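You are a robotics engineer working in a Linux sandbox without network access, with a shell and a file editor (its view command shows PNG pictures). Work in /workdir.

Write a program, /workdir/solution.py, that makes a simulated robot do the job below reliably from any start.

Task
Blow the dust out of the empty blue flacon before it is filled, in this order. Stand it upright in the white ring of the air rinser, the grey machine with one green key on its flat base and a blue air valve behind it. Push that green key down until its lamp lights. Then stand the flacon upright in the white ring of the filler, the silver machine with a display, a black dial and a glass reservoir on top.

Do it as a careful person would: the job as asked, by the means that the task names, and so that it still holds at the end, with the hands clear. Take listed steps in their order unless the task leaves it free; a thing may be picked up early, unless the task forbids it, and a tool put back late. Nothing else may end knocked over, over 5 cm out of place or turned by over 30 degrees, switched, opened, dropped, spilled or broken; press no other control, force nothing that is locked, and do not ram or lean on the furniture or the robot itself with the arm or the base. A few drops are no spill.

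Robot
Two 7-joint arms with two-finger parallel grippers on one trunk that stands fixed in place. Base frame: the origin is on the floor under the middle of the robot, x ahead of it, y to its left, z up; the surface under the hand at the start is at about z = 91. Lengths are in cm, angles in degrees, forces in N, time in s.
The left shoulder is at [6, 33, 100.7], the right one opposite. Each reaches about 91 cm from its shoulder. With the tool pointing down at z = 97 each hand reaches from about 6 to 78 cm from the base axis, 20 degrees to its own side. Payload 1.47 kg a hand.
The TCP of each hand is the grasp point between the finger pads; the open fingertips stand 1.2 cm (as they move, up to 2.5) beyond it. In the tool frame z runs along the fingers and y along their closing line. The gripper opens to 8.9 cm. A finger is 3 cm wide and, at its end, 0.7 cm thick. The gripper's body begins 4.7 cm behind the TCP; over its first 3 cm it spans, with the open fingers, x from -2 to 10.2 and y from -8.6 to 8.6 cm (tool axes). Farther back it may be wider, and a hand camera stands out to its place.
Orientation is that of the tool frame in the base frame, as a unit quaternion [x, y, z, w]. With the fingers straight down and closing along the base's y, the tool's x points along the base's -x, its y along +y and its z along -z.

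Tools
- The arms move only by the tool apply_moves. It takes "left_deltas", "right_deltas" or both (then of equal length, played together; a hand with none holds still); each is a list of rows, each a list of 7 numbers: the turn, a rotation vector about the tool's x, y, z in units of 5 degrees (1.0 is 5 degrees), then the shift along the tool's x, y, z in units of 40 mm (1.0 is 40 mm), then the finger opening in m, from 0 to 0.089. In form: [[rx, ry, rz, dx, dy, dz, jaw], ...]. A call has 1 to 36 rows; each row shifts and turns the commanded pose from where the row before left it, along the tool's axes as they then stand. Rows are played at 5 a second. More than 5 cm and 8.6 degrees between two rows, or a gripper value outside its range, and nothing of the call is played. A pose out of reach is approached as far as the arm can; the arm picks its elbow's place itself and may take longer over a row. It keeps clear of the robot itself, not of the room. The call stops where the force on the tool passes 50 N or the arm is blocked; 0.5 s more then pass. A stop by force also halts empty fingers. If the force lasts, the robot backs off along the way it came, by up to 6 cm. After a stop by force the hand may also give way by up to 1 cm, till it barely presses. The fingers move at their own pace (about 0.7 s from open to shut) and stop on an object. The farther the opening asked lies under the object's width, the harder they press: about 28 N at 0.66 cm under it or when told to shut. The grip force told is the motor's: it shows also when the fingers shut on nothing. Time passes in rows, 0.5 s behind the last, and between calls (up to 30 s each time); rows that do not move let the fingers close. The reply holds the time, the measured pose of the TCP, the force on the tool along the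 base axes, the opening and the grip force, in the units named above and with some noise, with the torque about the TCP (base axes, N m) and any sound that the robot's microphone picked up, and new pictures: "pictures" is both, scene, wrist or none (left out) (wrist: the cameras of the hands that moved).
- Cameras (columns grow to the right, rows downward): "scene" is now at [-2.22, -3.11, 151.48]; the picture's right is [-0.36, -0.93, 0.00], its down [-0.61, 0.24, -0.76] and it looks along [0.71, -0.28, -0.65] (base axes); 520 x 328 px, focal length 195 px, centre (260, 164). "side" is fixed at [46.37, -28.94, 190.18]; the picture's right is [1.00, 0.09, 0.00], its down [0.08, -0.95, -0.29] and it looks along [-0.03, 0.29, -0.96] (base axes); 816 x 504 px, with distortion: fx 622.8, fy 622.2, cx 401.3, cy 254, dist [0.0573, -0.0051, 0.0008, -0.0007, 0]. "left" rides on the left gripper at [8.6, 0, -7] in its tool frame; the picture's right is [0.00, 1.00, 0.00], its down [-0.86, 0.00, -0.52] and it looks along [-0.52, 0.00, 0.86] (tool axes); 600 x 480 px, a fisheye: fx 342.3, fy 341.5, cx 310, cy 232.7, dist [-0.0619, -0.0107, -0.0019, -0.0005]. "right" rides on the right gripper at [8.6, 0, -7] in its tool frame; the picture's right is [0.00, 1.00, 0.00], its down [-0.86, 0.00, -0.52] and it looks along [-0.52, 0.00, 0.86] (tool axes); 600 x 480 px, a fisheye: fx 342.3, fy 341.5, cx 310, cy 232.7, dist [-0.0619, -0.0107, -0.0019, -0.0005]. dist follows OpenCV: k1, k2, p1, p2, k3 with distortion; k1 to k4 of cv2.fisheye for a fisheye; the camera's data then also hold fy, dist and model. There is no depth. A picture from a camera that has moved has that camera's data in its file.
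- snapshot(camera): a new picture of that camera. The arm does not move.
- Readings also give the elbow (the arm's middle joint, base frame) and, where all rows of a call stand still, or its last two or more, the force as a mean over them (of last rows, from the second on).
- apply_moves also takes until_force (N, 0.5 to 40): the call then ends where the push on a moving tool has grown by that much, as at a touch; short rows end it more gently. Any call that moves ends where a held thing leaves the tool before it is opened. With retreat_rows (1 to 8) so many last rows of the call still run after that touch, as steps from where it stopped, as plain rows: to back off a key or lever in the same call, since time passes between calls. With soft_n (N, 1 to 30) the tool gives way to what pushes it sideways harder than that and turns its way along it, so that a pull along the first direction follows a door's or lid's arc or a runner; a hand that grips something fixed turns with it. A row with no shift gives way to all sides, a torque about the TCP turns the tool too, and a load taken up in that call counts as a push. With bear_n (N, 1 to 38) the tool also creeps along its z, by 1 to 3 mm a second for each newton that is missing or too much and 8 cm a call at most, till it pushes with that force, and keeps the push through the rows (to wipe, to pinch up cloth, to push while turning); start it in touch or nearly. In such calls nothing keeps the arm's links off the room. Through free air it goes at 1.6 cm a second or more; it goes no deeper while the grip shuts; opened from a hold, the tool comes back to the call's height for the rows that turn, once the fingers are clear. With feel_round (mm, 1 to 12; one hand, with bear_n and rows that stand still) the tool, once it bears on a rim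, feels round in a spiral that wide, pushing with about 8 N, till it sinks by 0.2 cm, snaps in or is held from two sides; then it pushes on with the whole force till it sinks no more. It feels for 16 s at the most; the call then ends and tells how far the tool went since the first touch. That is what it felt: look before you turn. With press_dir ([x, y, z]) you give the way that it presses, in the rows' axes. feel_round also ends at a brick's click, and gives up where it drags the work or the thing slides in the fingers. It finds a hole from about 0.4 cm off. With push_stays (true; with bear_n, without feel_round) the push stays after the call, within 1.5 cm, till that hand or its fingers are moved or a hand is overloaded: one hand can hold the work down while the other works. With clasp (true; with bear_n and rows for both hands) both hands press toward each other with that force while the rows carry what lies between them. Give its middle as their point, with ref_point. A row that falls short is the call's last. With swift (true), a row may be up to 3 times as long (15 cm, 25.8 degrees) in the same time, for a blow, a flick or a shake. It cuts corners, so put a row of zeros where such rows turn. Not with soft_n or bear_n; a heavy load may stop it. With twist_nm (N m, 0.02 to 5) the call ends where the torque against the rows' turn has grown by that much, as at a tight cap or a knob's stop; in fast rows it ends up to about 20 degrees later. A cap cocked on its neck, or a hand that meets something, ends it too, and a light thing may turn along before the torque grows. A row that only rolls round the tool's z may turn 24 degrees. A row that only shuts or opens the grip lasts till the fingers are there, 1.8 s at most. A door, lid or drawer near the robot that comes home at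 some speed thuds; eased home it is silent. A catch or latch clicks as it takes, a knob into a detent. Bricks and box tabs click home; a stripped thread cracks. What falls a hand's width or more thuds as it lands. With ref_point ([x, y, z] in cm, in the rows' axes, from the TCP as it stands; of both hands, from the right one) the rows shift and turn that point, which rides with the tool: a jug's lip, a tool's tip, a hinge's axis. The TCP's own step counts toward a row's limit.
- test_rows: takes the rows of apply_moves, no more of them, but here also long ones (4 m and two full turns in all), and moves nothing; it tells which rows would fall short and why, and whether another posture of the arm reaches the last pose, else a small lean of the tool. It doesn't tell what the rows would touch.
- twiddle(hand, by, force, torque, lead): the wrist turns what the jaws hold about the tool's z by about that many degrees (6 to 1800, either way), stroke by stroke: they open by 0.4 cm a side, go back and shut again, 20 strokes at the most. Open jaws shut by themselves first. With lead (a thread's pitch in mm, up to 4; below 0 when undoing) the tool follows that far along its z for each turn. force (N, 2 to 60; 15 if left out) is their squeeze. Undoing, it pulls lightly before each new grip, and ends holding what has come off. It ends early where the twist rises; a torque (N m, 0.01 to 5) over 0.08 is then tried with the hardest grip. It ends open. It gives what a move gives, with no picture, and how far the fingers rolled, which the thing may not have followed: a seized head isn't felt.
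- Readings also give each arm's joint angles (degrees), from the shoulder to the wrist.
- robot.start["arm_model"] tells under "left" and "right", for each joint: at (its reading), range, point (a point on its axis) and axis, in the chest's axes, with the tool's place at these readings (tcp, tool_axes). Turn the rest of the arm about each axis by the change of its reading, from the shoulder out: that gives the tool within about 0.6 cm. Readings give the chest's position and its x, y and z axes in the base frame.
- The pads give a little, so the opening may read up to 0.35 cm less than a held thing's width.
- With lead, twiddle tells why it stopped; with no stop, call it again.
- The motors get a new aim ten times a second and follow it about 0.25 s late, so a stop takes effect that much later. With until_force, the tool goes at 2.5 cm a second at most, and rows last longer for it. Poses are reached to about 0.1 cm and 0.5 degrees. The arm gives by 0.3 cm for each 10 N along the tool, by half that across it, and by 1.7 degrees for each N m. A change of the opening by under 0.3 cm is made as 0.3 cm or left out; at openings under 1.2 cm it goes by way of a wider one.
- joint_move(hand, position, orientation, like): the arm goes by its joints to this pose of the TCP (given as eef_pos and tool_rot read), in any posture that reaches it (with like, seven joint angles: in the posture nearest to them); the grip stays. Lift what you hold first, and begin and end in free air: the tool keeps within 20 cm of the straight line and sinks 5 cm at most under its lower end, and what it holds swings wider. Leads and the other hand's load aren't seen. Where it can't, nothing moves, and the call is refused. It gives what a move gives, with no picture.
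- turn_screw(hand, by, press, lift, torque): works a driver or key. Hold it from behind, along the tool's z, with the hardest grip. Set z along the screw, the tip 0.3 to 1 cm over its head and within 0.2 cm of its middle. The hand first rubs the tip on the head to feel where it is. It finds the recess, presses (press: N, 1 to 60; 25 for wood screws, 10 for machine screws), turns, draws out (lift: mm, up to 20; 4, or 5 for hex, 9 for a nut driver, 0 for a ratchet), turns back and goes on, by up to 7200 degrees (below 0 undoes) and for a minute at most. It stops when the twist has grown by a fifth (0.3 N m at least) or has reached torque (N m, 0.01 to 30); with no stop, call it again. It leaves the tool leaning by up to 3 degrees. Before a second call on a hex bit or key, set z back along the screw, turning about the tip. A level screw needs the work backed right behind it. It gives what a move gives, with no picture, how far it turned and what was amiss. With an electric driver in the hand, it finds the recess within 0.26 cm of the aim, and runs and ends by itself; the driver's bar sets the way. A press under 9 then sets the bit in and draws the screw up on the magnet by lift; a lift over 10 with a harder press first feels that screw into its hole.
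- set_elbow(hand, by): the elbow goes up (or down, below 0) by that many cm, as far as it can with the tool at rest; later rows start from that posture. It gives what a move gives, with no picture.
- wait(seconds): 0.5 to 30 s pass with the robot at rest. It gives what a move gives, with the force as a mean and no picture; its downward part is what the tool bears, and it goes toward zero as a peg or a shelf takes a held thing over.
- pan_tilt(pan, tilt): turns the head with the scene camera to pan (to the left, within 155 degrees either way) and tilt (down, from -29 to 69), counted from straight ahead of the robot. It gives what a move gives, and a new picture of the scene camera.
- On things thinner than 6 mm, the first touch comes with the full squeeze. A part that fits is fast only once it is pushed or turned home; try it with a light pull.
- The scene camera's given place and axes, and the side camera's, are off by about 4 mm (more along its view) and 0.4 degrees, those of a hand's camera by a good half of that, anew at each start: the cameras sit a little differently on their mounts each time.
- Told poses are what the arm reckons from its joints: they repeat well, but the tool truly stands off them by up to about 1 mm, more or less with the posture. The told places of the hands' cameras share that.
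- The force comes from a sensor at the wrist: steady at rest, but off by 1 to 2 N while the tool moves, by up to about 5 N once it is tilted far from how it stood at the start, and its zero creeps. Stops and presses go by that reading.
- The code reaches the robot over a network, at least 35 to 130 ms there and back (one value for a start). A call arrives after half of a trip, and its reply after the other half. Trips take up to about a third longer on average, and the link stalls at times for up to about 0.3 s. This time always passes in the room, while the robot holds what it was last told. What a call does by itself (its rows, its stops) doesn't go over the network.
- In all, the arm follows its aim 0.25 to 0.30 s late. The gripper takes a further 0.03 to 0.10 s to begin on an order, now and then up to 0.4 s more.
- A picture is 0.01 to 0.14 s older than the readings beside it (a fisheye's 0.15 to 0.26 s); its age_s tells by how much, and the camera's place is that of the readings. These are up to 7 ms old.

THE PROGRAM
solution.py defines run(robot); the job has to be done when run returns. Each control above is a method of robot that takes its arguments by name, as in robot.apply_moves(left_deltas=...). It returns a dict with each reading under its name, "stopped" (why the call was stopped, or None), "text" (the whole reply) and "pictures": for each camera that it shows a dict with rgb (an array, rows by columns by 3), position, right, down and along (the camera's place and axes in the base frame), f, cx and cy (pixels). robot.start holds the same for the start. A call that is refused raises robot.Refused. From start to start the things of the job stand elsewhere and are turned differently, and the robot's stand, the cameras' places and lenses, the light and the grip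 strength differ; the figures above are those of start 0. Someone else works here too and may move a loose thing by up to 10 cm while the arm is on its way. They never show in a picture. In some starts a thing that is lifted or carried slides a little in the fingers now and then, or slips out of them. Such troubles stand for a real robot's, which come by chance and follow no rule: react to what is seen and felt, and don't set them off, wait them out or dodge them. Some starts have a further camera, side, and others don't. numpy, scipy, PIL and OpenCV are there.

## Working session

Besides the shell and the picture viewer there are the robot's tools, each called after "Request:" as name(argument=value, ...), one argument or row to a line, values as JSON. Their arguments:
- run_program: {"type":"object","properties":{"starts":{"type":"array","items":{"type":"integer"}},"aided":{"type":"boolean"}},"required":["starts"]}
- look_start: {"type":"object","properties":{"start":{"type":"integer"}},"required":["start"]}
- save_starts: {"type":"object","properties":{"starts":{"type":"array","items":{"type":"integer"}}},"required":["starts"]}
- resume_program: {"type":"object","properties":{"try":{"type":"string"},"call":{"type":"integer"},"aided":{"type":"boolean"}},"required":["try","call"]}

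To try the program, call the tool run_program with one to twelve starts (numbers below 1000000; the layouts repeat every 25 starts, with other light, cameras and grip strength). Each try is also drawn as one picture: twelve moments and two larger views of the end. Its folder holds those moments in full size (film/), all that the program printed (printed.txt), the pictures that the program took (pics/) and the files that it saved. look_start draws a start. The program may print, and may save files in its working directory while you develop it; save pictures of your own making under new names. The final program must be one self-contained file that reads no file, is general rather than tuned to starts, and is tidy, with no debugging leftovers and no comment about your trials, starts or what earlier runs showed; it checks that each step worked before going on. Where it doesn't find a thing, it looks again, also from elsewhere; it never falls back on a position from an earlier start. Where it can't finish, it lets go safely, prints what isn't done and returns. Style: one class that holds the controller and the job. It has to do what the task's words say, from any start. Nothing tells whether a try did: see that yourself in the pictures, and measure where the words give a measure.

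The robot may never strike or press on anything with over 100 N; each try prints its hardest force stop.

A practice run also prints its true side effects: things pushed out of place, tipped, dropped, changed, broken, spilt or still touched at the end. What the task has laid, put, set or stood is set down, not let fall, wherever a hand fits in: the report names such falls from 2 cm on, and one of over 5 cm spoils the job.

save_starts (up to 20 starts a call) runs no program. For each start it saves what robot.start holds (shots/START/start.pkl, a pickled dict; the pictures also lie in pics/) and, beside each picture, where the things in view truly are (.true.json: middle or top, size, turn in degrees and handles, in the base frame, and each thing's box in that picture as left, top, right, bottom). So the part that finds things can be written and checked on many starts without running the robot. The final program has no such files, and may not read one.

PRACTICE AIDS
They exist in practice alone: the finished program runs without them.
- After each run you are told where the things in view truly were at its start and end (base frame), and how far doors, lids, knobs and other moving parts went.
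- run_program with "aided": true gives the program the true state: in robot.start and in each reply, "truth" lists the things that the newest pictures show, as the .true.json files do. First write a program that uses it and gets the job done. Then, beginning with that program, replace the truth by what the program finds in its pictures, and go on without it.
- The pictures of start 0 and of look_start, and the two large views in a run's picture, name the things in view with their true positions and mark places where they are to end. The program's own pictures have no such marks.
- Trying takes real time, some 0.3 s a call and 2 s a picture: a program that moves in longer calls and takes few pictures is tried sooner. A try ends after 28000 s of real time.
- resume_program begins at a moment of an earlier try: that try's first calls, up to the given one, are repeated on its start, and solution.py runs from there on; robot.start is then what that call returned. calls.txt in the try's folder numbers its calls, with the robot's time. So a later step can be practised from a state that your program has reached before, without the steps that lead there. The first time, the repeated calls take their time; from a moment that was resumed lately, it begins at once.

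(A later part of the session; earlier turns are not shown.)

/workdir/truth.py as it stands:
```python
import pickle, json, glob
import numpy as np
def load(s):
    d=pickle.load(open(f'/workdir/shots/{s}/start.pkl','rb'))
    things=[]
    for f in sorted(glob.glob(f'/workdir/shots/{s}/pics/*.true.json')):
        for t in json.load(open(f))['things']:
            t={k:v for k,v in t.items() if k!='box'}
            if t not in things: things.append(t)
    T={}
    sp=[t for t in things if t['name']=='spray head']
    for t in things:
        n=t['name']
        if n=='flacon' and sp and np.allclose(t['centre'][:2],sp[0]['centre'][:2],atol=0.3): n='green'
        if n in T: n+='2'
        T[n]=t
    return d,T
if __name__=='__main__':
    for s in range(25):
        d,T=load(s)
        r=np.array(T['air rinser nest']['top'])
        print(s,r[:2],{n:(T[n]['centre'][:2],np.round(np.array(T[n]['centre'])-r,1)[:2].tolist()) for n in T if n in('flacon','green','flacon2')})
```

```bash
cd /workdir && wc -l main.py wrap.py && sed -n 1,380p main.py
```

```text
  776 main.py
   58 wrap.py
  834 total
"""Stands the blue flacon in the air rinser, blows it out and stands it in the filler.

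Lengths are in cm and angles in degrees. Poses are 4 x 4 matrices in the base frame; a flacon's pose has its
origin in the middle of the foot and z along its axis. The hand takes the flacon from the side, so that it
fits under the nozzles and the hand's camera keeps the whole flacon in view. Ring and held flacon are measured
by the same camera at the same attitude, so that an error in the camera's mount cancels.
"""
import cv2
import numpy as np
from scipy import ndimage
from scipy.spatial.transform import Rotation

SIDES = {"left": 1, "right": -1}
UP = np.array([0.0, 0.0, 1.0])
TURNS = np.radians(np.arange(0, 360, 5))
CIRCLE = np.c_[np.cos(TURNS), np.sin(TURNS), 0 * TURNS]

# Heights of the counter and of the machines' base plates; sizes of the rings and the flacon (radius, height).
COUNTER, PLATE = 91.0, 93.0
RING_INNER, RING_OUTER, RING_HEIGHT = 2.39, 3.12, 0.8
FLACON_BODY = [(1.85, 0.0), (2.17, 0.34), (2.17, 5.18), (1.85, 6.08), (1.12, 6.65)]
FLACON_NECK = [(1.12, 6.65), (1.12, 7.8)]

# Each machine as seen from the floor of its ring, x into the machine: its green key, and the room that it
# and its surroundings take up as boxes (x, y and z limits, corner radius), the base plate first.
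KEYS = {"rinser": np.array([-5.5, -6.6, 0.55]), "filler": np.array([-3.6, -17.5, 2.8])}
LAMP = np.array([-5.5, 6.6, 0.15])
SHAPES = {
    "rinser": [
        (-10.0, 12.0, -10.0, 10.0, -2.0, 0.3, 0.0),
        (6.0, 11.0, -3.0, 3.0, 0.0, 19.0, 0.0),
        (-2.7, 11.0, -2.7, 2.7, 15.0, 19.0, 0.7),
        (-3.0, 3.0, -3.0, 3.0, 12.0, 15.0, 3.0),
        (11.0, 30.0, -2.0, 2.0, 15.0, 22.0, 0.0),
        (-6.8, -4.2, -7.9, -5.3, 0.0, 0.8, 1.3),
        (-29.5, 35.0, -190.0, 30.0, -93.0, -2.0, 0.0),
        (22.0, 60.0, -190.0, 30.0, -2.0, 60.0, 0.0),
    ],
    "filler": [
        (-9.0, 15.0, -21.0, 6.7, -2.0, 0.3, 0.0),
        (5.3, 14.5, -20.0, 5.0, 0.0, 14.5, 0.0),
        (3.5, 6.0, -2.3, 2.3, 4.5, 13.5, 0.0),
        (-0.3, 5.0, -0.3, 0.3, 9.1, 13.8, 0.0),
        (-3.0, 6.0, -19.7, -5.3, 0.0, 11.0, 0.0),
        (-5.5, -3.0, -19.0, -8.0, 1.0, 6.5, 0.0),
        (-1.5, 2.0, -19.0, -17.0, 11.0, 14.5, 0.0),
        (5.5, 15.0, -19.0, -9.5, 14.0, 28.0, 4.7),
        (-17.0, 25.0, -90.0, -36.0, -2.0, 10.0, 0.0),
        (0.0, 25.0, -90.0, -21.0, -2.0, 22.0, 0.0),
    ],
}

# The grasp: the tool's lean from straight down, and where the TCP lies on the flacon.
LEAN, GRIP_HEIGHT, GRIP_AHEAD = 53.0, 5.0, 1.2
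OPEN, NARROW, LOOSE, GRIP, SHUT = 0.089, 0.07, 0.058, 0.036, 0.0
# Ways up to a standing flacon, as stations (back, up) with a look at each.
FROM_ABOVE = [(7.0, 10.0), (2.5, 7.0), (1.5, 4.5), (0.7, 2.0), (0.0, 0.0)]
FROM_AHEAD = [(10.0, 8.0), (8.5, 4.0), (7.0, 0.8), (3.5, 0.4), (0.0, 0.0)]
RING_VIEW = (5.0, 7.0)
# The flacon is carried along a lane in front of the plates, halts on the plate, then passes between rim and nozzle.
LANE, PORCH, CARRY_HEIGHT, PASS_HEIGHT = 13.5, 6.3, 1.5, 1.05
# Places for the hand's camera to search from (x, y outward, z, heading outward, lean), and for the idle hand.
LOOKOUTS = [(34, 10, 122, 5, 28), (33, 10, 122, 5, 3), (32, 22, 122, 35, 22), (34, -4, 122, -15, 18)]
PARK = (24, 42, 125, 25, 0)
ATTEMPTS = 10


def unit(vectors):
    return vectors / np.linalg.norm(vectors, axis=-1, keepdims=True)


def direction(heading):
    return np.array([np.cos(np.radians(heading)), np.sin(np.radians(heading)), 0.0])


def bearing(vector):
    return np.degrees(np.arctan2(vector[1], vector[0]))


def frame(position, heading=0.0, pitch=0.0):
    pose = np.eye(4)
    pose[:3, :3] = Rotation.from_euler("ZY", [heading, pitch], degrees=True).as_matrix()
    pose[:3, 3] = position
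    return pose


def place(pose, points):
    return np.asarray(points) @ pose[:3, :3].T + pose[:3, 3]


def shifted(pose, by):
    return frame(by) @ pose


def station(foot, heading, back=0.0, up=0.0):
    """The tool's pose for a grasp of a flacon that stands at foot, drawn back and raised."""
    return frame(foot - (GRIP_AHEAD + back) * direction(heading) + (GRIP_HEIGHT + up) * UP, heading, 180 - LEAN)


def hand_spheres(opening):
    """The hand with its camera as spheres (x, y, z, radius) in the tool frame."""
    half = 50 * opening
    quarter = [
        (0.9, half + 0.4, 2.0, 0.5), (0.9, half + 0.65, 0.0, 0.65), (0.6, half + 1.0, -1.6, 0.8),
        (0.0, 3.4 + 0.85 * half, -3.2, 0.8), (0.0, 4.9 + 0.7 * half, -3.4 - 0.66 * half, 0.8),
        (1.5, 4.0, -5.4, 1.0), (1.5, 0.0, -5.4, 1.0), (0.0, 2.0, -9.0, 3.1), (0.0, 1.5, -12.5, 3.6),
    ]
    spheres = {(sx * x, sy * y, z, r) for x, y, z, r in quarter for sx in (1, -1) for sy in (1, -1)}
    spheres |= {(-5.4, y, z, 0.0) for y in (-1.6, -0.8, 0.0, 0.8, 1.6) for z in (-7.7, -9.5, -11.3)}
    spheres |= {(x, y, z, 0.0) for x, z in ((9.0, -6.4), (10.7, -8.1), (9.2, -9.6)) for y in (-1.3, 1.3)}
    spheres |= {(6.0, 0.0, -9.8, 0.7), (0.0, 0.0, -17.0, 5.5), (0.0, 0.0, -23.0, 5.5)}
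    return np.array(sorted(spheres))


def lens(picture, angle):
    """How far from the picture's centre, in focal lengths, a ray at this angle to the view falls."""
    if picture.get("model") == "fisheye":
        return angle * np.polyval([*picture["dist"][::-1], 1.0], angle ** 2)
    return np.tan(angle)


def camera_pose(picture):
    pose = frame(picture["position"])
    pose[:3, :3] = Rotation.from_matrix(np.c_[picture["right"], picture["down"], picture["along"]]).as_matrix()
    return pose


def sample(picture, layer, points):
    """A layer of the picture at a two-dimensional array of points; NaN outside the picture."""
    x, y, z = ((points - picture["position"]) @ picture[axis] for axis in ("right", "down", "along"))
    radius = np.hypot(x, y) + 1e-9
    angle = np.arctan2(radius, z)
    scale = np.where(angle < 1.3, lens(picture, angle), 20.0) / radius
    columns = picture["cx"] - 0.5 + picture["f"] * scale * x
    rows = picture["cy"] - 0.5 + picture.get("fy", picture["f"]) * scale * y
    return cv2.remap(picture[layer], np.float32(columns), np.float32(rows), cv2.INTER_LINEAR, borderValue=np.nan)


def develop(picture):
    """Adds the layers that the searches work on: logarithmic brightness and white-balanced tints."""
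    logs = np.log(cv2.GaussianBlur(picture["rgb"].astype(np.float32), (0, 0), 0.7) + 12)
    red, green, blue = logs.transpose(2, 0, 1)
    bright = green >= np.percentile(green, 60)
    cast = np.float32(np.percentile((blue - red)[bright], 70))
    neutral = bright & (np.abs(blue - red - cast) < 0.04)
    green, blue = green - np.median((green - red)[neutral]), blue - cast
    return {**picture, "light": logs.mean(2), "red": red.copy(), "green": green - np.maximum(red, blue),
            "blue": np.minimum(blue - red, 3 * (blue - green) + 0.15)}


def patches(picture, layer, threshold, height):
    """The patches of a tint, taken to lie at this height: the middle and the area of each."""
    _, _, stats, centres = cv2.connectedComponentsWithStats(np.uint8(picture[layer] > threshold))
    angles = np.linspace(0, 1.3, 200)
    for (column, row), pixels in zip(centres[1:], stats[1:, cv2.CC_STAT_AREA]):
        sideways = ((column + 0.5 - picture["cx"]) / picture["f"] * picture["right"] + 1e-9
                    + (row + 0.5 - picture["cy"]) / picture.get("fy", picture["f"]) * picture["down"])
        angle = np.interp(np.linalg.norm(sideways), lens(picture, angles), angles)
        ray = np.cos(angle) * picture["along"] + np.sin(angle) * unit(sideways)
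        distance = (height - picture["position"][2]) / min(ray[2], -1e-6)
        if pixels >= 6 and 5 < distance < 130:
            yield picture["position"] + distance * ray, pixels * (distance / picture["f"]) ** 2


def flacon_outline(eye):
    """Points on the flacon's outline as seen from the eye, and their outward normals, in the flacon's frame."""
    view = unit(4 * UP - eye)
    sideways = unit(np.cross(view, UP) + 1e-9)
    screen = np.array([sideways, np.cross(view, sideways)])

    def flat(rays):
        return np.float32(rays @ screen.T / (rays @ view)[:, None])

    parts = [np.concatenate([radius * CIRCLE + height * UP - eye for radius, height in profile])
             for profile in (FLACON_BODY, FLACON_NECK)]
    hulls = [part[cv2.convexHull(flat(part), returnPoints=False).ravel()] for part in parts]
    points, normals = [], []
    for hull, other in zip(hulls, map(flat, hulls[::-1])):
        loop = np.r_[hull, hull[:1]]
        run = np.r_[0, np.cumsum(np.linalg.norm(np.diff(loop, axis=0), axis=1))]
        rays = np.stack([np.interp(np.arange(0, run[-1], 0.15), run, column) for column in loop.T], 1)
        outward = unit(np.cross(np.roll(rays, -1, 0) - np.roll(rays, 1, 0), rays))
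        free = [cv2.pointPolygonTest(other, point, False) < 0 for point in flat(rays + 0.2 * outward).tolist()]
        points.append(rays[free] + eye)
        normals.append(outward[free])
    return np.concatenate(points), np.concatenate(normals)


def ring_outline(eye):
    """Points on both edges of a ring's top, and the normals that lead off it, in the frame of its floor."""
    points = np.r_[RING_OUTER * CIRCLE, RING_INNER * CIRCLE] + RING_HEIGHT * UP
    return points, unit(np.cross(np.cross(UP, np.r_[CIRCLE, -CIRCLE]), eye - points))


def flacon_edges(picture, lines, pixel):
    """How much each point of lines across the outline looks like the outermost edge of blue glass."""
    def outward(values, by):
        return ndimage.shift(values, (0, -round(3 * by / pixel)), order=0, mode="nearest")

    slope = np.abs(ndimage.gaussian_filter1d(sample(picture, "light", lines), 1.5, order=1))
    edge = slope / (slope + 0.01)
    further = np.mean([outward(edge, count * pixel) for count in (3.0, 4.5, 6.0)], 0)
    blue = ndimage.gaussian_filter1d(sample(picture, "blue", lines), 3.0)
    inside, outside, beyond = (outward(blue, by) / 0.15 for by in (-0.15, 0.08, 0.25))
    return edge - 0.6 * further + 0.3 * np.tanh(inside - outside) - 0.25 * np.tanh(np.abs(outside - beyond))


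def ring_edges(picture, lines, _):
    """How much each point of lines across the outline looks like the edge of a white face."""
    fall = -ndimage.gaussian_filter1d(sample(picture, "red", lines), 1.5, order=1)
    return fall / (np.abs(fall) + 0.033)


def fit_outline(picture, outline, edges, guess, leeway, hidden_below=-np.inf):
    """Moves an outline onto the picture's edges by a narrowing search; gives the pose and how well it fits.

    The leeway is the doubt along the guess's x, y and z, in its tilts about x and y (radians), and in how
    much blur swells the outline.
    """
    random, pose, moved, leeway = np.random.default_rng(0), guess, np.zeros(6), np.array(leeway) + 1e-4
    for spread in (1.0, 0.3):
        eye = place(np.linalg.inv(pose), picture["position"])
        points, normals = outline(eye)
        shown = place(pose, points)[:, 2] > hidden_below
        points, normals = points[shown], normals[shown]
        pixel = np.linalg.norm(eye) / picture["f"]
        count = int(3 * (2 * spread * leeway[:3].max() + 0.4) / pixel) + 20
        lines = points[:, None] + np.arange(-count, count + 1)[:, None] * pixel / 3 * normals[:, None]
        response = np.nan_to_num(edges(picture, place(pose, lines), pixel))
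        slopes = np.c_[normals, np.cross(points, normals)[:, :2], np.ones(len(points))].T * 3 / pixel
        change, root = np.zeros(6), np.diag(spread * leeway)
        for blur in (12.0, 9.0, 6.0, 3.0, 2.0, 1.0, 1.0, 1.0):
            trials = change + random.standard_normal((600, 6)) @ root.T
            columns = np.clip(trials @ slopes + count + 0.5, 0, 2 * count).astype(int)
            score = ndimage.gaussian_filter1d(response, blur * spread)[np.arange(len(points)), columns].mean(1)
            best = trials[np.argsort(0.002 * np.sum(((moved + trials) / leeway) ** 2, 1) - score)[:50]]
            change, root = best.mean(0), np.linalg.cholesky(1.5 * np.cov(best.T) + 1e-12 * np.eye(6))
        moved = np.r_[moved[:5] + change[:5], 0.0]
        pose = guess @ frame(moved[:3])
        pose[:3, :3] = pose[:3, :3] @ Rotation.from_rotvec([*moved[3:5], 0.0]).as_matrix()
    return pose, score.max()


def find_rings(picture):
    """The floors of the white rings in a picture, the clearest first."""
    xs, ys = np.meshgrid(np.arange(25, 105, 0.25), np.arange(-65, 65, 0.25), indexing="ij")
    grid = np.stack([xs, ys, np.full_like(xs, PLATE + RING_HEIGHT)], -1)
    top = sample(picture, "red", grid)

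    def around(radius):
        return np.array([np.roll(top, np.int32(np.round(-4 * radius * way[:2])), (0, 1)) for way in CIRCLE[::3]])

    contrast = np.sort(np.nan_to_num(around(2.75) - (around(1.7) + around(3.8)) / 2, nan=-1.0), 0)[4]
    peaks = (contrast == ndimage.maximum_filter(contrast, 25)) & (contrast > 0.03)
    guesses = grid[peaks][np.argsort(-contrast[peaks])[:5]] - RING_HEIGHT * UP
    fits = [fit_outline(picture, ring_outline, ring_edges, frame(guess), (0.3, 0.3, 0, 0, 0, 0.08)) for guess in guesses]
    return [pose[:3, 3] for pose, score in sorted(fits, key=lambda fit: -fit[1]) if score > 0.25]


def find_machine(picture, name, seat):
    """The pose of the named machine if its green key lies by this ring, else None."""
    key = KEYS[name]
    offsets = [middle - seat for middle, area in patches(picture, "green", 0.15, seat[2] + key[2]) if 0.8 < area < 6]
    offsets = [offset for offset in offsets if abs(bearing(offset) - bearing(key)) < 45]
    misses = [abs(np.linalg.norm(offset) - np.linalg.norm(key)) for offset in offsets]
    if min(misses, default=np.inf) > 1.5:
        return None
    return frame(seat, bearing(offsets[np.argmin(misses)]) - bearing(key))


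class Job:
    """The controller of the working arm, and the job that it does."""

    def __init__(self, robot):
        self.robot = robot
        self.now = robot.start
        self.arms = {hand: self.read_arm(hand) for hand in SIDES}
        self.hand, self.aim, self.jaw = None, None, OPEN
        self.machines = {}  # name: pose of the floor of its ring
        self.ring_headings = {}  # name: heading at which the working hand has measured the ring
        self.bystanders = []
        self.flacon = None  # its pose, where that is known
        self.holds = []  # its latest poses in the camera's frame, while it is held
        self.refuge = None  # where a held flacon can be set down
        self.blown = False

    # Moving

    def pose(self, hand):
        pose = frame(self.now[hand + "_eef_pos"])
        pose[:3, :3] = Rotation.from_quat(self.now[hand + "_tool_rot"]).as_matrix()
        return pose

    def heading(self):
        return bearing(self.aim[:3, 1]) - 90

    def post(self, x, y, z, heading, lean):
        """A pose given with y and heading toward the working hand's own side."""
        return frame([x, SIDES[self.hand] * y, z], SIDES[self.hand] * heading, 180 - lean)

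    def play(self, rows, **options):
        for first in range(0, len(rows), 36):
            self.now = self.robot.apply_moves(**{self.hand + "_deltas": rows[first:first + 36]}, **options)
            if self.now["stopped"]:
                self.aim = self.pose(self.hand)
                return False
        return True

    def try_move(self, *poses, step=4.0, **options):
        """Goes through the poses in straight lines, step cm a row; False if the move was stopped."""
        rows = []
        for pose in poses:
            axes, shift = self.aim[:3, :3], pose[:3, 3] - self.aim[:3, 3]
            turn = Rotation.from_matrix(axes.T @ pose[:3, :3]).as_rotvec(degrees=True)
            count = int(max(np.linalg.norm(shift) / step, np.linalg.norm(turn) / min(7.0, 2.5 * step))) + 1
            for part in np.arange(count) / count:
                turned = axes @ Rotation.from_rotvec(turn * part, degrees=True).as_matrix()
                rows.append([*(turn / count / 5).tolist(), *(shift @ turned / count / 4).tolist(), self.jaw])
            self.aim = pose
        return self.play(rows + [[0.0] * 6 + [self.jaw]], **options)

    def move(self, *poses, **options):
        if not self.try_move(*poses, **options):
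            raise RuntimeError(f"a move was stopped ({self.now['stopped']})")
        if np.linalg.norm(self.pose(self.hand)[:3, 3] - self.aim[:3, 3]) > 1.0:
            self.aim = self.pose(self.hand)
            raise RuntimeError("a move fell short")

    def set_jaw(self, opening):
        self.jaw = opening
        self.play([[0.0] * 6 + [opening]] * 2)

    def go(self, goal):
        """Takes the empty hand to a pose, directly or by a detour."""
        detours = [np.array([-back, 0.0, lift]) for back, lift in ((0, 0), (0, 6), (8, 0), (8, 6), (16, 0), (14, 12))]
        routes = [[shifted(self.aim, by), shifted(goal, by), goal] for by in detours]
        self.move(*routes[self.choose(routes, [self.jaw] * 3, self.obstacles(self.flacon))])

    def use(self, hand):
        """Parks the other hand and makes this one the working hand."""
        for self.hand in sorted(SIDES, key=lambda name: name == hand):
            self.aim, self.jaw = self.pose(self.hand), OPEN
            self.go(self.post(*(LOOKOUTS[0] if self.hand == hand else PARK)))
        self.ring_headings = {}

    # Rehearsing moves on a model of the arm

    def read_arm(self, hand):
        model, chest, axes = self.now["arm_model"][hand], self.now["chest position"], np.array(self.now["chest axes"])
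        return {
            "at": np.radians(model["at"]),
            "range": np.radians(model["range"]).T,
            "point": np.array(model["point"]) @ axes + chest,
            "axis": unit(np.array(model["axis"]) @ axes),
            "tcp": np.array(model["tcp"]) @ axes + chest,
            "tool": Rotation.from_matrix((np.array(model["tool_axes"]) @ axes).T).as_matrix(),
        }

    def chain(self, hand, joints):
        """For each set of joint angles: the TCP, the tool's axes, and a point and the axis of each joint."""
        arm = self.arms[hand]
        turns = Rotation.from_rotvec(((joints - arm["at"])[..., None] * arm["axis"]).reshape(-1, 3))
        turns = turns.as_matrix().reshape(-1, 7, 3, 3)
        turn, shift, points, axes = np.tile(np.eye(3), (len(joints), 1, 1)), np.zeros((len(joints), 3)), [], []
        for index in range(7):
            points.append(turn @ arm["point"][index] + shift)
            axes.append(turn @ arm["axis"][index])
            turn = turn @ turns[:, index]
            shift = points[-1] - turn @ arm["point"][index]
        return turn @ arm["tcp"] + shift, turn @ arm["tool"], np.stack(points, 1), np.stack(axes, 1)

    def spheres(self, hand, joints, opening):
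        """Elbow, forearm and hand as spheres: their centres for each set of joint angles, and their radii."""
        tcp, tool, points, axes = self.chain(hand, joints)
        elbow, wrist, forearm = points[:, 3], points[:, 4], axes[:, 4]
        corner = wrist + forearm * np.sum((elbow - wrist) * forearm, 1, keepdims=True)
        links = np.stack([elbow] + [corner + (wrist - corner) * part for part in np.linspace(0, 1, 5)], 1)
        shape = hand_spheres(opening)
        centres = np.concatenate([links, tcp[:, None] + shape[:, :3] @ tool.transpose(0, 2, 1)], 1)
        return centres, np.r_[9.0, [7.0] * 5, shape[:, 3]]
```

```bash
cd /workdir && sed -n 380,800p main.py
```

```text
        return centres, np.r_[9.0, [7.0] * 5, shape[:, 3]]

    def obstacles(self, flacon=None):
        """What the working arm keeps clear of, as boxes: middle, half sizes, corner radius and heading."""
        blocks = [[*(foot + 5 * UP), 3.0, 3.0, 5.0, 3.0, 0.0] for foot in self.bystanders]
        if flacon is not None:
            blocks += [[*place(flacon, height * UP), 2.3, 2.3, 2.2, 2.3, 0.0] for height in (2.2, 5.6)]
        for name, machine in self.machines.items():
            for *limits, radius in SHAPES[name]:
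                low, high = np.reshape(limits, (3, 2)).T
                blocks.append([*place(machine, (low + high) / 2), *(high - low) / 2, radius, bearing(machine[:3, 0])])
        blocks += [[*(arm["point"][0] - 20 * UP), 7.0, 7.0, 27.0, 7.0, 0.0] for arm in self.arms.values()]
        other = next(hand for hand in SIDES if hand != self.hand)
        centres, radii = self.spheres(other, np.radians([self.now[other + "_joint angles"]]), OPEN)
        blocks += [[*centre, *[radius] * 4, 0.0] for centre, radius in zip(centres[0], radii) if radius > 3]
        return np.array(blocks)

    def clearance(self, joints, opening, blocks):
        centres, radii = self.spheres(self.hand, joints, opening)
        x, y, z = np.float32(centres[:, :, None] - blocks[:, :3]).transpose(3, 0, 1, 2)
        half_x, half_y, half_z, corner, heading = np.float32(blocks[:, 3:]).T
        cos, sin = np.cos(np.radians(heading)), np.sin(np.radians(heading))
        along, aside = np.abs(x * cos + y * sin) - half_x + corner, np.abs(y * cos - x * sin) - half_y + corner
        flat, high = np.hypot(np.maximum(along, 0), np.maximum(aside, 0)) - corner, np.abs(z) - half_z
        gap = np.hypot(np.maximum(flat, 0), np.maximum(high, 0)) + np.minimum(np.maximum(flat, high), 0)
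        return (gap.min(2) - radii).min(1)

    def rehearse(self, routes, openings, blocks):
        """For each route: the least room round the arm, its strain near a limit, and how far its joints turn."""
        low, high = self.arms[self.hand]["range"]
        joints = np.tile(np.radians(self.now[self.hand + "_joint angles"]), (len(routes), 1))
        here = np.tile(self.aim, (len(routes), 1, 1))
        room, strain, travel = np.full(len(routes), np.inf), np.zeros(len(routes)), np.zeros(len(routes))
        for goal, opening in zip(np.swapaxes(routes, 0, 1), openings):
            shift = goal[:, :3, 3] - here[:, :3, 3]
            turn = Rotation.from_matrix(here[:, :3, :3].transpose(0, 2, 1) @ goal[:, :3, :3]).as_rotvec()
            count = int(max(np.linalg.norm(shift, axis=1).max() / 2.5, np.linalg.norm(turn, axis=1).max() / 0.1)) + 1
            for part in np.arange(1, count + 1) / count:
                wanted = here[:, :3, :3] @ Rotation.from_rotvec(turn * part).as_matrix()
                for _ in range(3):
                    tcp, tool, points, axes = self.chain(self.hand, joints)
                    twist = Rotation.from_matrix(wanted @ tool.transpose(0, 2, 1)).as_rotvec()
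                    error = np.c_[here[:, :3, 3] + shift * part - tcp, 30 * twist]
                    jacobian = np.concatenate([np.cross(axes, tcp[:, None] - points), 30 * axes], 2)
                    gram = jacobian.transpose(0, 2, 1) @ jacobian + 0.2 * np.eye(6)
                    change = np.clip((jacobian @ np.linalg.solve(gram, error[..., None]))[..., 0], -0.3, 0.3)
                    joints = np.clip(joints + change, low, high)
                    travel += np.linalg.norm(change, axis=1)
                room = np.minimum(room, self.clearance(joints, opening, blocks))
                room = np.where(np.linalg.norm(error, axis=1) > 0.15, np.minimum(room, -5.0), room)
                to_limit = np.degrees(np.minimum(joints - low, high - joints).min(1))
                span = np.linalg.norm(points[:, 4] - points[:, 0], axis=1)
                strain = np.maximum.reduce([strain, (20 - to_limit) / 18, (span - 60) / 4, (32 - span) / 10])
            here = goal
        return room, strain, travel

    def choose(self, routes, openings, blocks):
        """The index of the roomiest and easiest route."""
        room, strain, travel = self.rehearse(routes, openings, blocks)
        best = np.argmin(20 * (room < 0.3) - 3 * np.minimum(room, 1.2) + 2 * strain ** 2 + 0.1 * travel)
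        if room[best] < -0.3:
            raise LookupError("the arm finds no free way")
        return best

    # Seeing

    def look(self, camera=None):
        camera = camera or self.hand
        return develop(self.robot.snapshot(camera=camera)["pictures"][camera])

    def level(self, point):
        """The height of the surface under a point."""
        for name, machine in self.machines.items():
            x, y, _ = place(np.linalg.inv(machine), point)
            x0, x1, y0, y1 = SHAPES[name][0][:4]
            if x0 - 1 < x < x1 + 1 and y0 - 1 < y < y1 + 1:
                return PLATE
        return COUNTER

    def ring_near(self, point, reach):
        """The floor of a ring within reach of the point, or None."""
        seats = (machine[:3, 3] for machine in self.machines.values())
        return next((seat for seat in seats if np.linalg.norm((seat - point)[:2]) < reach), None)

    def fit_flacon(self, picture, guesses):
        """The flacon's pose near one of the guesses, each a pose and its leeway, or None."""
        best, best_score = None, 0.42
        for guess, leeway in guesses:
            seat = self.ring_near(guess[:3, 3], 2.0)
            rim = -np.inf if seat is None else seat[2] + RING_HEIGHT + 0.05
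            pose, score = fit_outline(picture, flacon_outline, flacon_edges, guess, (*leeway, 0), rim)
            core = place(pose, 1.2 * CIRCLE[::6] + np.linspace(1.5, 5.5, 5)[:, None, None] * UP)
            if score > best_score and np.mean(sample(picture, "blue", core) > 0.12) > 0.6:
                best, best_score = pose, score
        return best

    def spot_flacon(self, picture):
        """The flacon's pose, standing or lying anywhere in the picture, or None."""
        def likeliest(height, attitudes):
            guesses = [frame(middle, *attitude) @ frame(-3.5 * UP) for level in (COUNTER, PLATE)
                       for middle, area in patches(picture, "blue", 0.17, level + height)
                       if 5 < area < 50 and self.level(middle) == level for attitude in attitudes]
            return sorted(guesses, key=contrast, reverse=True)[:3]

        def contrast(guess):
            points, normals = flacon_outline(place(np.linalg.inv(guess), picture["position"]))
            inside, outside = sample(picture, "blue", place(guess, [points - 0.6 * normals, points + 0.5 * normals]))
            return np.mean(np.nan_to_num(inside - outside))

        standing = likeliest(3.5, [(0, 0)]) + [frame(machine[:3, 3]) for machine in self.machines.values()]
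        lying = likeliest(2.2, [(heading, 90) for heading in range(0, 360, 20)])
        return self.fit_flacon(picture, [(guess, (0.7, 0.7, 0.35, 0.06, 0.06)) for guess in standing]
                               + [(guess, (0.3, 0.7, 0.7, 0.15, 0.03)) for guess in lying])

    def note_machines(self, picture):
        for seat in find_rings(picture):
            for name in SHAPES:
                if name not in self.machines and self.ring_near(seat, 15.0) is None:
                    machine = find_machine(picture, name, seat)
                    if machine is not None:
                        self.machines[name] = machine

    def note_bystanders(self, picture):
        for middle, area in patches(picture, "green", 0.12, COUNTER + 5.5):
            if 2 < area < 30 and self.level(middle) == COUNTER:
                foot = middle - 5.5 * UP
                self.bystanders = [other for other in self.bystanders if np.linalg.norm(other - foot) > 4] + [foot]

    def survey(self):
        """Looks from one place after another until both machines and the flacon are found."""
        self.flacon = None
        for lookout in LOOKOUTS:
            self.go(self.post(*lookout))
            for camera in (self.hand, "scene"):
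                picture = self.look(camera)
                if len(self.machines) < 2:
                    self.note_machines(picture)
                if len(self.machines) == 2:
                    self.note_bystanders(picture)
                    self.flacon = self.spot_flacon(picture)
                    if self.flacon is not None:
                        return
        raise RuntimeError("the flacon is not in sight" if len(self.machines) == 2 else "a machine is not in sight")

    def measure_ring(self, name, heading):
        self.go(station(self.machines[name][:3, 3], heading, *RING_VIEW))
        picture = self.look()
        pose = self.machines[name]
        for doubt in (0.6, 0.3):
            pose, score = fit_outline(picture, ring_outline, ring_edges, pose, (doubt, doubt, doubt, 0, 0, 0.06))
        if score < 0.4 or abs(pose[2, 3] - PLATE) > 1.2:
            del self.machines[name]
            raise RuntimeError(f"the {name}'s ring is not where it was seen")
        machine = find_machine(picture, name, pose[:3, 3]) if name == "rinser" else None
        self.machines[name] = frame(pose[:3, 3], bearing(pose[:3, 0])) if machine is None else machine
        self.ring_headings[name] = heading

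    def foot(self):
        """The place on the surface under the flacon's middle; in a ring, the ring's middle."""
        middle = place(self.flacon, 4 * UP)
        seat = self.ring_near(middle, 0.9)
        return np.r_[(middle if seat is None else seat)[:2], self.level(middle)]

    def measure_standing(self):
        """Measures the flacon anew where it was last seen."""
        guess = frame(self.flacon[:3, 3], self.heading())
        self.flacon = self.fit_flacon(self.look(), [(guess, (0.5, 0.4, 0.3, 0.03, 0.03))])
        if self.flacon is None:
            raise RuntimeError("the flacon is not where it was")

    def stands_in(self, name):
        """Whether a new picture shows the flacon upright on the floor of the ring."""
        seat = self.machines[name][:3, 3]
        self.flacon = self.fit_flacon(self.look(), [(frame(seat, self.heading()), (0.4, 0.4, 0.4, 0.03, 0.05))])
        if self.flacon is None:
            return False
        off = place(self.flacon, 4 * UP) - seat - 4 * UP
        return np.linalg.norm(off[:2]) < 0.9 and off[2] < 0.35 and self.flacon[2, 2] > np.cos(np.radians(6))

    def measure_hold(self):
        """Measures how the flacon sits in the fingers; looks that agree are averaged."""
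        if self.now[self.hand + "_opening"] < 100 * GRIP + 0.2:
            raise RuntimeError("the flacon has left the fingers")
        picture = self.look()
        camera = camera_pose(picture)
        expected = camera @ self.holds[-1]
        pose = self.fit_flacon(picture, [(expected @ frame(-slide * UP), (0.35, 0.15, 0.35, 0.005, 0.05))
                                         for slide in (0.0, 0.7, 1.4, 2.1)])
        if pose is None:
            raise RuntimeError("the flacon is not seen in the fingers")
        forward, _, upward = np.abs(place(np.linalg.inv(expected), pose[:3, 3]))
        self.holds = (self.holds if upward < 0.12 and forward < 0.3 else []) + [np.linalg.inv(camera) @ pose]
        self.flacon = camera @ np.mean(self.holds, 0)

    def pitch(self):
        """How far the flacon leans away from the hand."""
        return np.degrees(np.arcsin(self.flacon[:3, 2] @ direction(self.heading())))

    def check_hold(self):
        self.measure_hold()
        if self.aim[2, 3] - self.flacon[2, 3] > GRIP_HEIGHT + 1.3 or abs(self.pitch()) > 7:
            raise RuntimeError("the flacon has slid in the fingers")

    # Handling the flacon

    def waypoints(self, foot, name):
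        """The flat places that the flacon passes over from foot to the ring, at the height of the plate."""
        machine = self.machines[name]
        x, y, _ = place(np.linalg.inv(machine), foot)
        return place(machine, [(x, y, 0), (min(x, -LANE), y, 0), (-LANE, 0, 0), (-PORCH, 0, 0), (0, 0, 0)])

    def plan(self, name):
        """The way up to the flacon, the opening and heading for the grasp, and the heading at the ring."""
        foot, measured = self.foot(), name in self.ring_headings
        way, opening = (FROM_ABOVE, OPEN) if self.ring_near(foot, 4.0) is None else (FROM_AHEAD, NARROW)
        start, lane, front, _, seat = self.waypoints(foot, name)
        facing = bearing(self.machines[name][:3, 0])
        at_ring = [self.ring_headings[name]] if measured else facing + np.arange(-30, 31, 10)
        options = [(pick, put) for pick in range(-90, 91, 10) for put in at_ring]

        def route(pick, put):
            view = [] if measured else [(station(seat, put, *RING_VIEW), OPEN)]
            lead = (station(foot + lane - start, pick, *way[0]), OPEN)
            reach = [(station(foot, pick, *stop), opening) for stop in way]
            carry = [(station(spot, heading, 0, CARRY_HEIGHT), 0.044)
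                     for spot, heading in ((start, pick), (lane, pick), (front, put))]
            leave = [(station(seat, put, *stop), LOOSE) for stop in ((0, PASS_HEIGHT), (0, 0), (9, 0.5))]
            return zip(*view, lead, *reach, *carry, *leave)

        routes, openings = zip(*(route(*option) for option in options))
        return (way, opening, *options[self.choose(routes, openings[0], self.obstacles())])

    def close_in(self, name):
        """Hovers before the flacon till it stands where it is expected; gives the rest of the way and the opening."""
        for _ in range(4):
            foot = self.foot()
            way, opening, pick, _ = self.plan(name)
            self.go(station(foot, pick, *way[0]))
            self.flacon = self.spot_flacon(self.look())
            if self.flacon is None:
                break
            if self.flacon[2, 2] < 0.7:
                raise RuntimeError("the flacon is lying")
            if np.linalg.norm(self.foot() - foot) < 1.5:
                return way[1:], opening
        raise RuntimeError("the flacon is not where it was")

    def grasp(self, way, opening):
        """Comes up to the flacon in short steps, making sure after each that it is still there, and grips it."""
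        self.jaw = opening
        for stop in way:
            foot = self.foot()
            self.move(station(foot, self.heading(), *stop), step=1.0, until_force=8)
            self.measure_standing()
        if np.linalg.norm(self.foot() - foot) > 0.8:
            raise RuntimeError("the flacon is not between the fingers")
        self.set_jaw(GRIP)
        self.holds, self.refuge = [np.linalg.inv(camera_pose(self.look())) @ self.flacon], foot
        self.measure_hold()

    def bring(self, foot, heading, **options):
        """Moves the held flacon's foot to a place and rights the flacon; False if the move was stopped."""
        turn = frame(foot, heading, -np.clip(self.pitch(), -8, 4)) @ np.linalg.inv(frame(self.flacon[:3, 3], self.heading()))
        self.flacon = turn @ self.flacon
        return self.try_move(turn @ self.aim, **options)

    def lower(self, level):
        """Lowers the held flacon until it bears on something, at most a little past this level."""
        self.try_move(shifted(self.aim, (level - 0.4 - self.flacon[2, 3]) * UP), step=0.15, until_force=4)

    def carry(self, name):
        """Carries the flacon low to just before the ring, checking the hold on the way."""
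        pick, put = self.heading(), self.ring_headings[name]
        start, lane, front, porch, _ = self.waypoints(self.flacon[:3, 3], name)
        for spot, heading, height, step in ((start, pick, CARRY_HEIGHT, 0.7), (lane, pick, CARRY_HEIGHT, 1.3),
                                            (front, put, CARRY_HEIGHT, 1.5), (porch, put, PASS_HEIGHT, 1.0)):
            if np.linalg.norm(spot + height * UP - self.flacon[:3, 3]) > 0.7:
                if not self.bring(spot + height * UP, heading, step=step):
                    raise RuntimeError(f"the carry was stopped ({self.now['stopped']})")
                self.refuge = np.r_[spot[:2], self.level(spot)]
                self.check_hold()

    def seat(self, name):
        """Passes the flacon over the rim and lowers it; where it bears on the rim, tries a little aside."""
        seat, heading = self.machines[name][:3, 3], self.ring_headings[name]
        for nudge in (0.0, 0.3, -0.3, 0.6, -0.6, 0.0):
            over = seat + nudge * direction(heading) + PASS_HEIGHT * UP
            for _ in range(3):
                self.bring(over, heading, step=0.5, until_force=5)
                self.check_hold()
                if np.linalg.norm(self.flacon[:3, 3] - over) < 0.2:
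                    break
            self.lower(seat[2])
            self.measure_hold()
            if self.flacon[2, 3] < seat[2] + RING_HEIGHT / 2:
                return
            self.bring(over, heading, step=0.3)
        raise RuntimeError(f"the flacon does not go into the {name}'s ring")

    def let_go(self):
        self.holds = []
        self.set_jaw(LOOSE)
        self.move(shifted(self.aim, 0.5 * UP - 9 * direction(self.heading())), step=1.5)

    def get_clear(self):
        """After a setback: sets down what is held and takes the open hand up and away."""
        if self.holds and self.now[self.hand + "_opening"] >= 100 * GRIP + 0.2:
            if np.linalg.norm((self.refuge - self.flacon[:3, 3])[:2]) > 1.0:
                self.bring(np.r_[self.refuge[:2], max(self.flacon[2, 3], PLATE + PASS_HEIGHT)], self.heading(), step=0.7)
            self.bring(self.flacon[:3, 3], self.heading(), step=0.7)
            self.lower(self.refuge[2])
        self.holds, self.flacon = [], None
        self.set_jaw(OPEN if self.ring_near(self.aim[:3, 3], 6.0) is None else NARROW)
        rise = max(PLATE + GRIP_HEIGHT + 9 - self.aim[2, 3], 0) * UP
        backs = [-back * direction(self.heading()) for back in (0, 5, 10)]
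        routes = [[shifted(self.aim, back + 0.05 * rise), shifted(self.aim, back + rise)] for back in backs]
        room, _, _ = self.rehearse(routes, [self.jaw] * 2, self.obstacles())
        self.try_move(*routes[np.argmax(np.minimum(room, 0.6))], step=1.5)
        self.jaw = OPEN

    # The job

    def stand_in(self, name):
        if self.flacon is None:
            self.survey()
        if name not in self.ring_headings:
            self.measure_ring(name, self.plan(name)[-1])
        approach = self.close_in(name)
        if np.linalg.norm(self.foot() - self.machines[name][:3, 3]) < 1.5:
            if self.stands_in(name):
                return
            if self.flacon is None:
                raise RuntimeError("the flacon is not where it was")
        self.grasp(*approach)
        self.carry(name)
        self.seat(name)
        self.let_go()
        if not self.stands_in(name):
            raise RuntimeError(f"the flacon does not stand in the {name}'s ring")
        self.jaw = OPEN
        self.move(station(self.machines[name][:3, 3], self.heading(), *FROM_AHEAD[0]))

    def blow(self):
        """Pushes the rinser's key with the shut fingers, from where the camera sees the flacon and the lamp."""
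        rinser = self.machines["rinser"]
        key = np.r_[place(rinser, KEYS["rinser"])[:2], PLATE + RING_HEIGHT]
        lamp = place(rinser, LAMP + np.linspace(0, 1.2, 9)[:, None, None] * CIRCLE)

        def on_key(heading, up, back=0.0):
            return frame(key + up * UP - back * direction(heading), heading, 142) @ frame([-1.5, 0, -2.5])

        headings = bearing(rinser[:3, 0]) + np.arange(10, 61, 10)
        self.set_jaw(SHUT)
        routes = [[on_key(heading, 5, 3), on_key(heading, 1)] for heading in headings]
        heading = headings[self.choose(routes, [SHUT] * 2, self.obstacles(self.flacon))]
        self.go(on_key(heading, 5, 3))
        self.move(on_key(heading, 0.8), step=1.5)
        if not self.stands_in("rinser"):
            raise RuntimeError("the flacon is no longer in the rinser's ring")
        dark = np.nanmax(sample(self.look(), "light", lamp))
        for depth in (0.8, 1.2):
            self.try_move(on_key(heading, -depth), step=0.15, until_force=7)
            self.now = self.robot.wait(seconds=1.0)
            self.blown = np.nanmax(sample(self.look(), "light", lamp)) > dark + 0.4
            if self.blown:
                break
        self.move(on_key(heading, 0.8), on_key(heading, 5, 3), step=1.5)
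        self.move(shifted(self.aim, 5 * UP - 3 * direction(heading)))
        self.set_jaw(OPEN)
        if not self.blown:
            raise RuntimeError("the rinser's lamp did not light")

    def run(self):
        hand = "right"
        for _ in range(ATTEMPTS):
            try:
                if hand != self.hand:
                    self.use(hand)
                if not self.blown:
                    self.stand_in("rinser")
                    self.blow()
                self.stand_in("filler")
                if not self.stands_in("filler"):
                    raise RuntimeError("the flacon is no longer in the filler's ring")
                self.go(self.post(*LOOKOUTS[0]))
                print("Done: the flacon is blown out and stands in the filler's ring.")
                return
            except (RuntimeError, LookupError, self.robot.Refused) as setback:
                print(f"Setback: {setback}.")
                self.get_clear()
                if isinstance(setback, LookupError):
                    hand = next(other for other in SIDES if other != hand)
        print("Not done: the flacon does not stand in the filler's ring" + ("." if self.blown else " and is not blown out."))


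def run(robot):
    Job(robot).run()
```

```bash
cd /workdir && cat wrap.py o.py dev.py t8.py; ls runs
```

```text
# ---- development logging ----
import pickle, sys, time, traceback
np.set_printoptions(suppress=True, precision=2, linewidth=200)
LOG = []
_fit = fit_outline
SCORES = []
def fit_outline(*a, **k):
    r = _fit(*a, **k); SCORES.append(r[1]); return r
def true_flacon(tr):
    for t in tr or []:
        if t['name'] == 'flacon' and abs(max(t['size']) - 7.8) < .15 and not any(u['name'] == 'spray head' and np.allclose(t['centre'][:2], u['centre'][:2], atol=.3) for u in tr): return t
class Dev(Job):
    truth = None
    def look(self, camera=None):
        camera = camera or self.hand
        r = self.robot.snapshot(camera=camera); self.truth = r.get('truth'); SCORES.clear()
        tag = sys._getframe(1).f_code.co_name
        p = dict(r['pictures'][camera]); p['rgb'] = cv2.imencode('.png', p['rgb'])[1]
        LOG.append((tag, camera, p, {k: v for k, v in self.now.items() if k not in ('pictures', 'truth', 'text', 'arm_model')}, self.truth))
        return develop(r['pictures'][camera])
    def play(self, rows, **o):
        ok = Job.play(self, rows, **o)
        heard = [l for l in self.now['text'].split('\n') if 'heard' in l]
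        if not ok or heard: print('   stop', str(self.now['stopped'])[:60], self.now[self.hand + '_ft_force'], heard)
        return ok
    def fit_flacon(self, picture, guesses):
        SCORES.clear(); r = Job.fit_flacon(self, picture, guesses); t = true_flacon(self.truth)
        R = frame([0, 0, 0], self.heading())[:3, :3]
        s = '%3d %5.1f %-16s q%.2f op%.2f' % (len(LOG) - 1, self.now['time_s'], LOG[-1][0], max(SCORES, default=0), self.now[self.hand + '_opening'])
        if r is not None: s += ' at %s rel %s ax %s' % (r[:3, 3], (r[:3, 3] - self.pose(self.hand)[:3, 3]) @ R, np.degrees(r[:3, 2] @ R)[:2].round(1))
        else: s += ' None'
        if t: s += ' err %s tilt %s' % ((place(r, 3.9 * UP) - t['centre']) @ R if r is not None else t['centre'], t['tilt'])
        print(s); return r
    def measure_ring(self, name, heading):
        try: Job.measure_ring(self, name, heading)
        finally:
            m = self.machines.get(name); t = [t for t in self.truth or [] if t['name'].endswith(name + ' nest')]
            print('ring', name, self.hand, round(heading), 'q%.2f' % SCORES[-1], m is not None and (m[:3, 3], round(bearing(m[:3, 0]), 1)), t and m is not None and (m[:3, 3] - t[0]['top']) @ frame([0, 0, 0], heading)[:3, :3])
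    def choose(self, routes, openings, blocks):
        who = sys._getframe(1).f_code.co_name; keep = []
        def reh(*a): keep.append(Job.rehearse(self, *a)); return keep[-1]
        self.rehearse = reh
        try: k = Job.choose(self, routes, openings, blocks)
        except LookupError: print('   no way', who, keep[0][0].max()); raise
        finally: del self.rehearse
        room, strain, travel = (v[k] for v in keep[0])
        if who != 'go' or k or room < .8 or strain > .7: print('   %s #%d/%d room %.1f strain %.1f travel %.1f' % (who, k, len(routes), room, strain, travel))
        return k
def run(robot):
    keep = sys.stdout; sys.stdout = open('out.txt', 'w', buffering=1); LOG.clear()
    job = Dev(robot)
    try: job.run()
    except Exception: traceback.print_exc(file=sys.stdout)
    finally:
        pickle.dump(LOG, open('log2.pkl', 'wb')); sys.stdout.close(); sys.stdout = keep
        print(*[l.strip()[:110] for l in open('out.txt') if l.startswith(('Setback', 'Done', 'Not done', 'Traceback'))], 'time', job.now['time_s'], sep='\n')
import sys,re
for l in open(sys.argv[1]):
    l=re.sub(r' +',' ',l.rstrip()).replace('[ ','[').replace(' ]',']').replace('measure_','').replace('np.float64','').replace('array','').replace('stopped in row','row').replace('the force on the tool change','force')
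    if len(sys.argv)>2: l=re.sub(r' at \[.*?\]','',l)
    print(l)
import pickle,glob,cv2,numpy as np
from scipy.spatial.transform import Rotation
from tile import tile
np.set_printoptions(suppress=True,precision=2,linewidth=200)
def logs(pat='runs/00[56]_start*'):
    for f in sorted(glob.glob(pat+'/log.pkl')):
        yield f.split('/')[1],pickle.load(open(f,'rb'))
def thing(tr,name):
    sp=[t for t in tr if t['name']=='spray head']
    for t in tr:
        green=name in('flacon','green') and t['name']=='flacon' and (sp and np.allclose(t['centre'][:2],sp[0]['centre'][:2],atol=.3) or abs(t['size'][0]-t['size'][1])>.3 and 0)
        if name=='green' and green: return t
        if t['name']==name and not green: return t
def toolpose(now,hand='right'):
    P=np.eye(4); P[:3,:3]=Rotation.from_quat(now[hand+'_tool_rot']).as_matrix(); P[:3,3]=now[hand+'_eef_pos']; return P
from dev import *
import main,time,sys
from main import *
from truth import load
class Fake: pass
def job(s=0):
    r=Fake(); r.start=load(s)[0]; j=Job(r); j.hand='right'; return j
def line(p,T,tf):
    j=job(); p=develop(p); j.note_machines(p); s=''
    f1=lambda v:' '.join('%.1f'%x for x in v)
    for n,tn in(('rinser','air rinser nest'),('filler','filler nest')):
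        s+=' | '+(f"{f1((j.machines[n][:3,3]-T[tn]['top'])[:2])} {bearing(j.machines[n][:3,0]):.1f}" if n in j.machines else 'none')
    for n,tn in(('rinser','air rinser nest'),('filler','filler nest')): j.machines[n]=frame(T[tn]['top'])
    j.note_bystanders(p); f=j.spot_flacon(p)
    g=np.array(T['green']['centre']) if 'green' in T else np.zeros(3)
    return s+f" | {None if f is None else f1([*(f[:3,3]-tf['centre']+3.9*UP),f[2,2]])} by {[f1((b-g)[:2]) for b in j.bystanders]}"
if __name__=='__main__':
  for run,L in logs():
    T=load(int(run.split('start')[1])%25)[1]
    print(run[-1],line(L[0][2],T,thing(L[0][4],'flacon')))
  for s in range(25):
    d,T=load(s); print(s,'scene',line(d['pictures']['scene'],T,T['flacon']))
003_start0
004_start5
005_start0
006_start1
006_start2
006_start3
006_start4
006_start5
006_start6
006_start7
006_start8
007_start0
008_start1
008_start2
008_start3
008_start6
008_start7
008_start8
```

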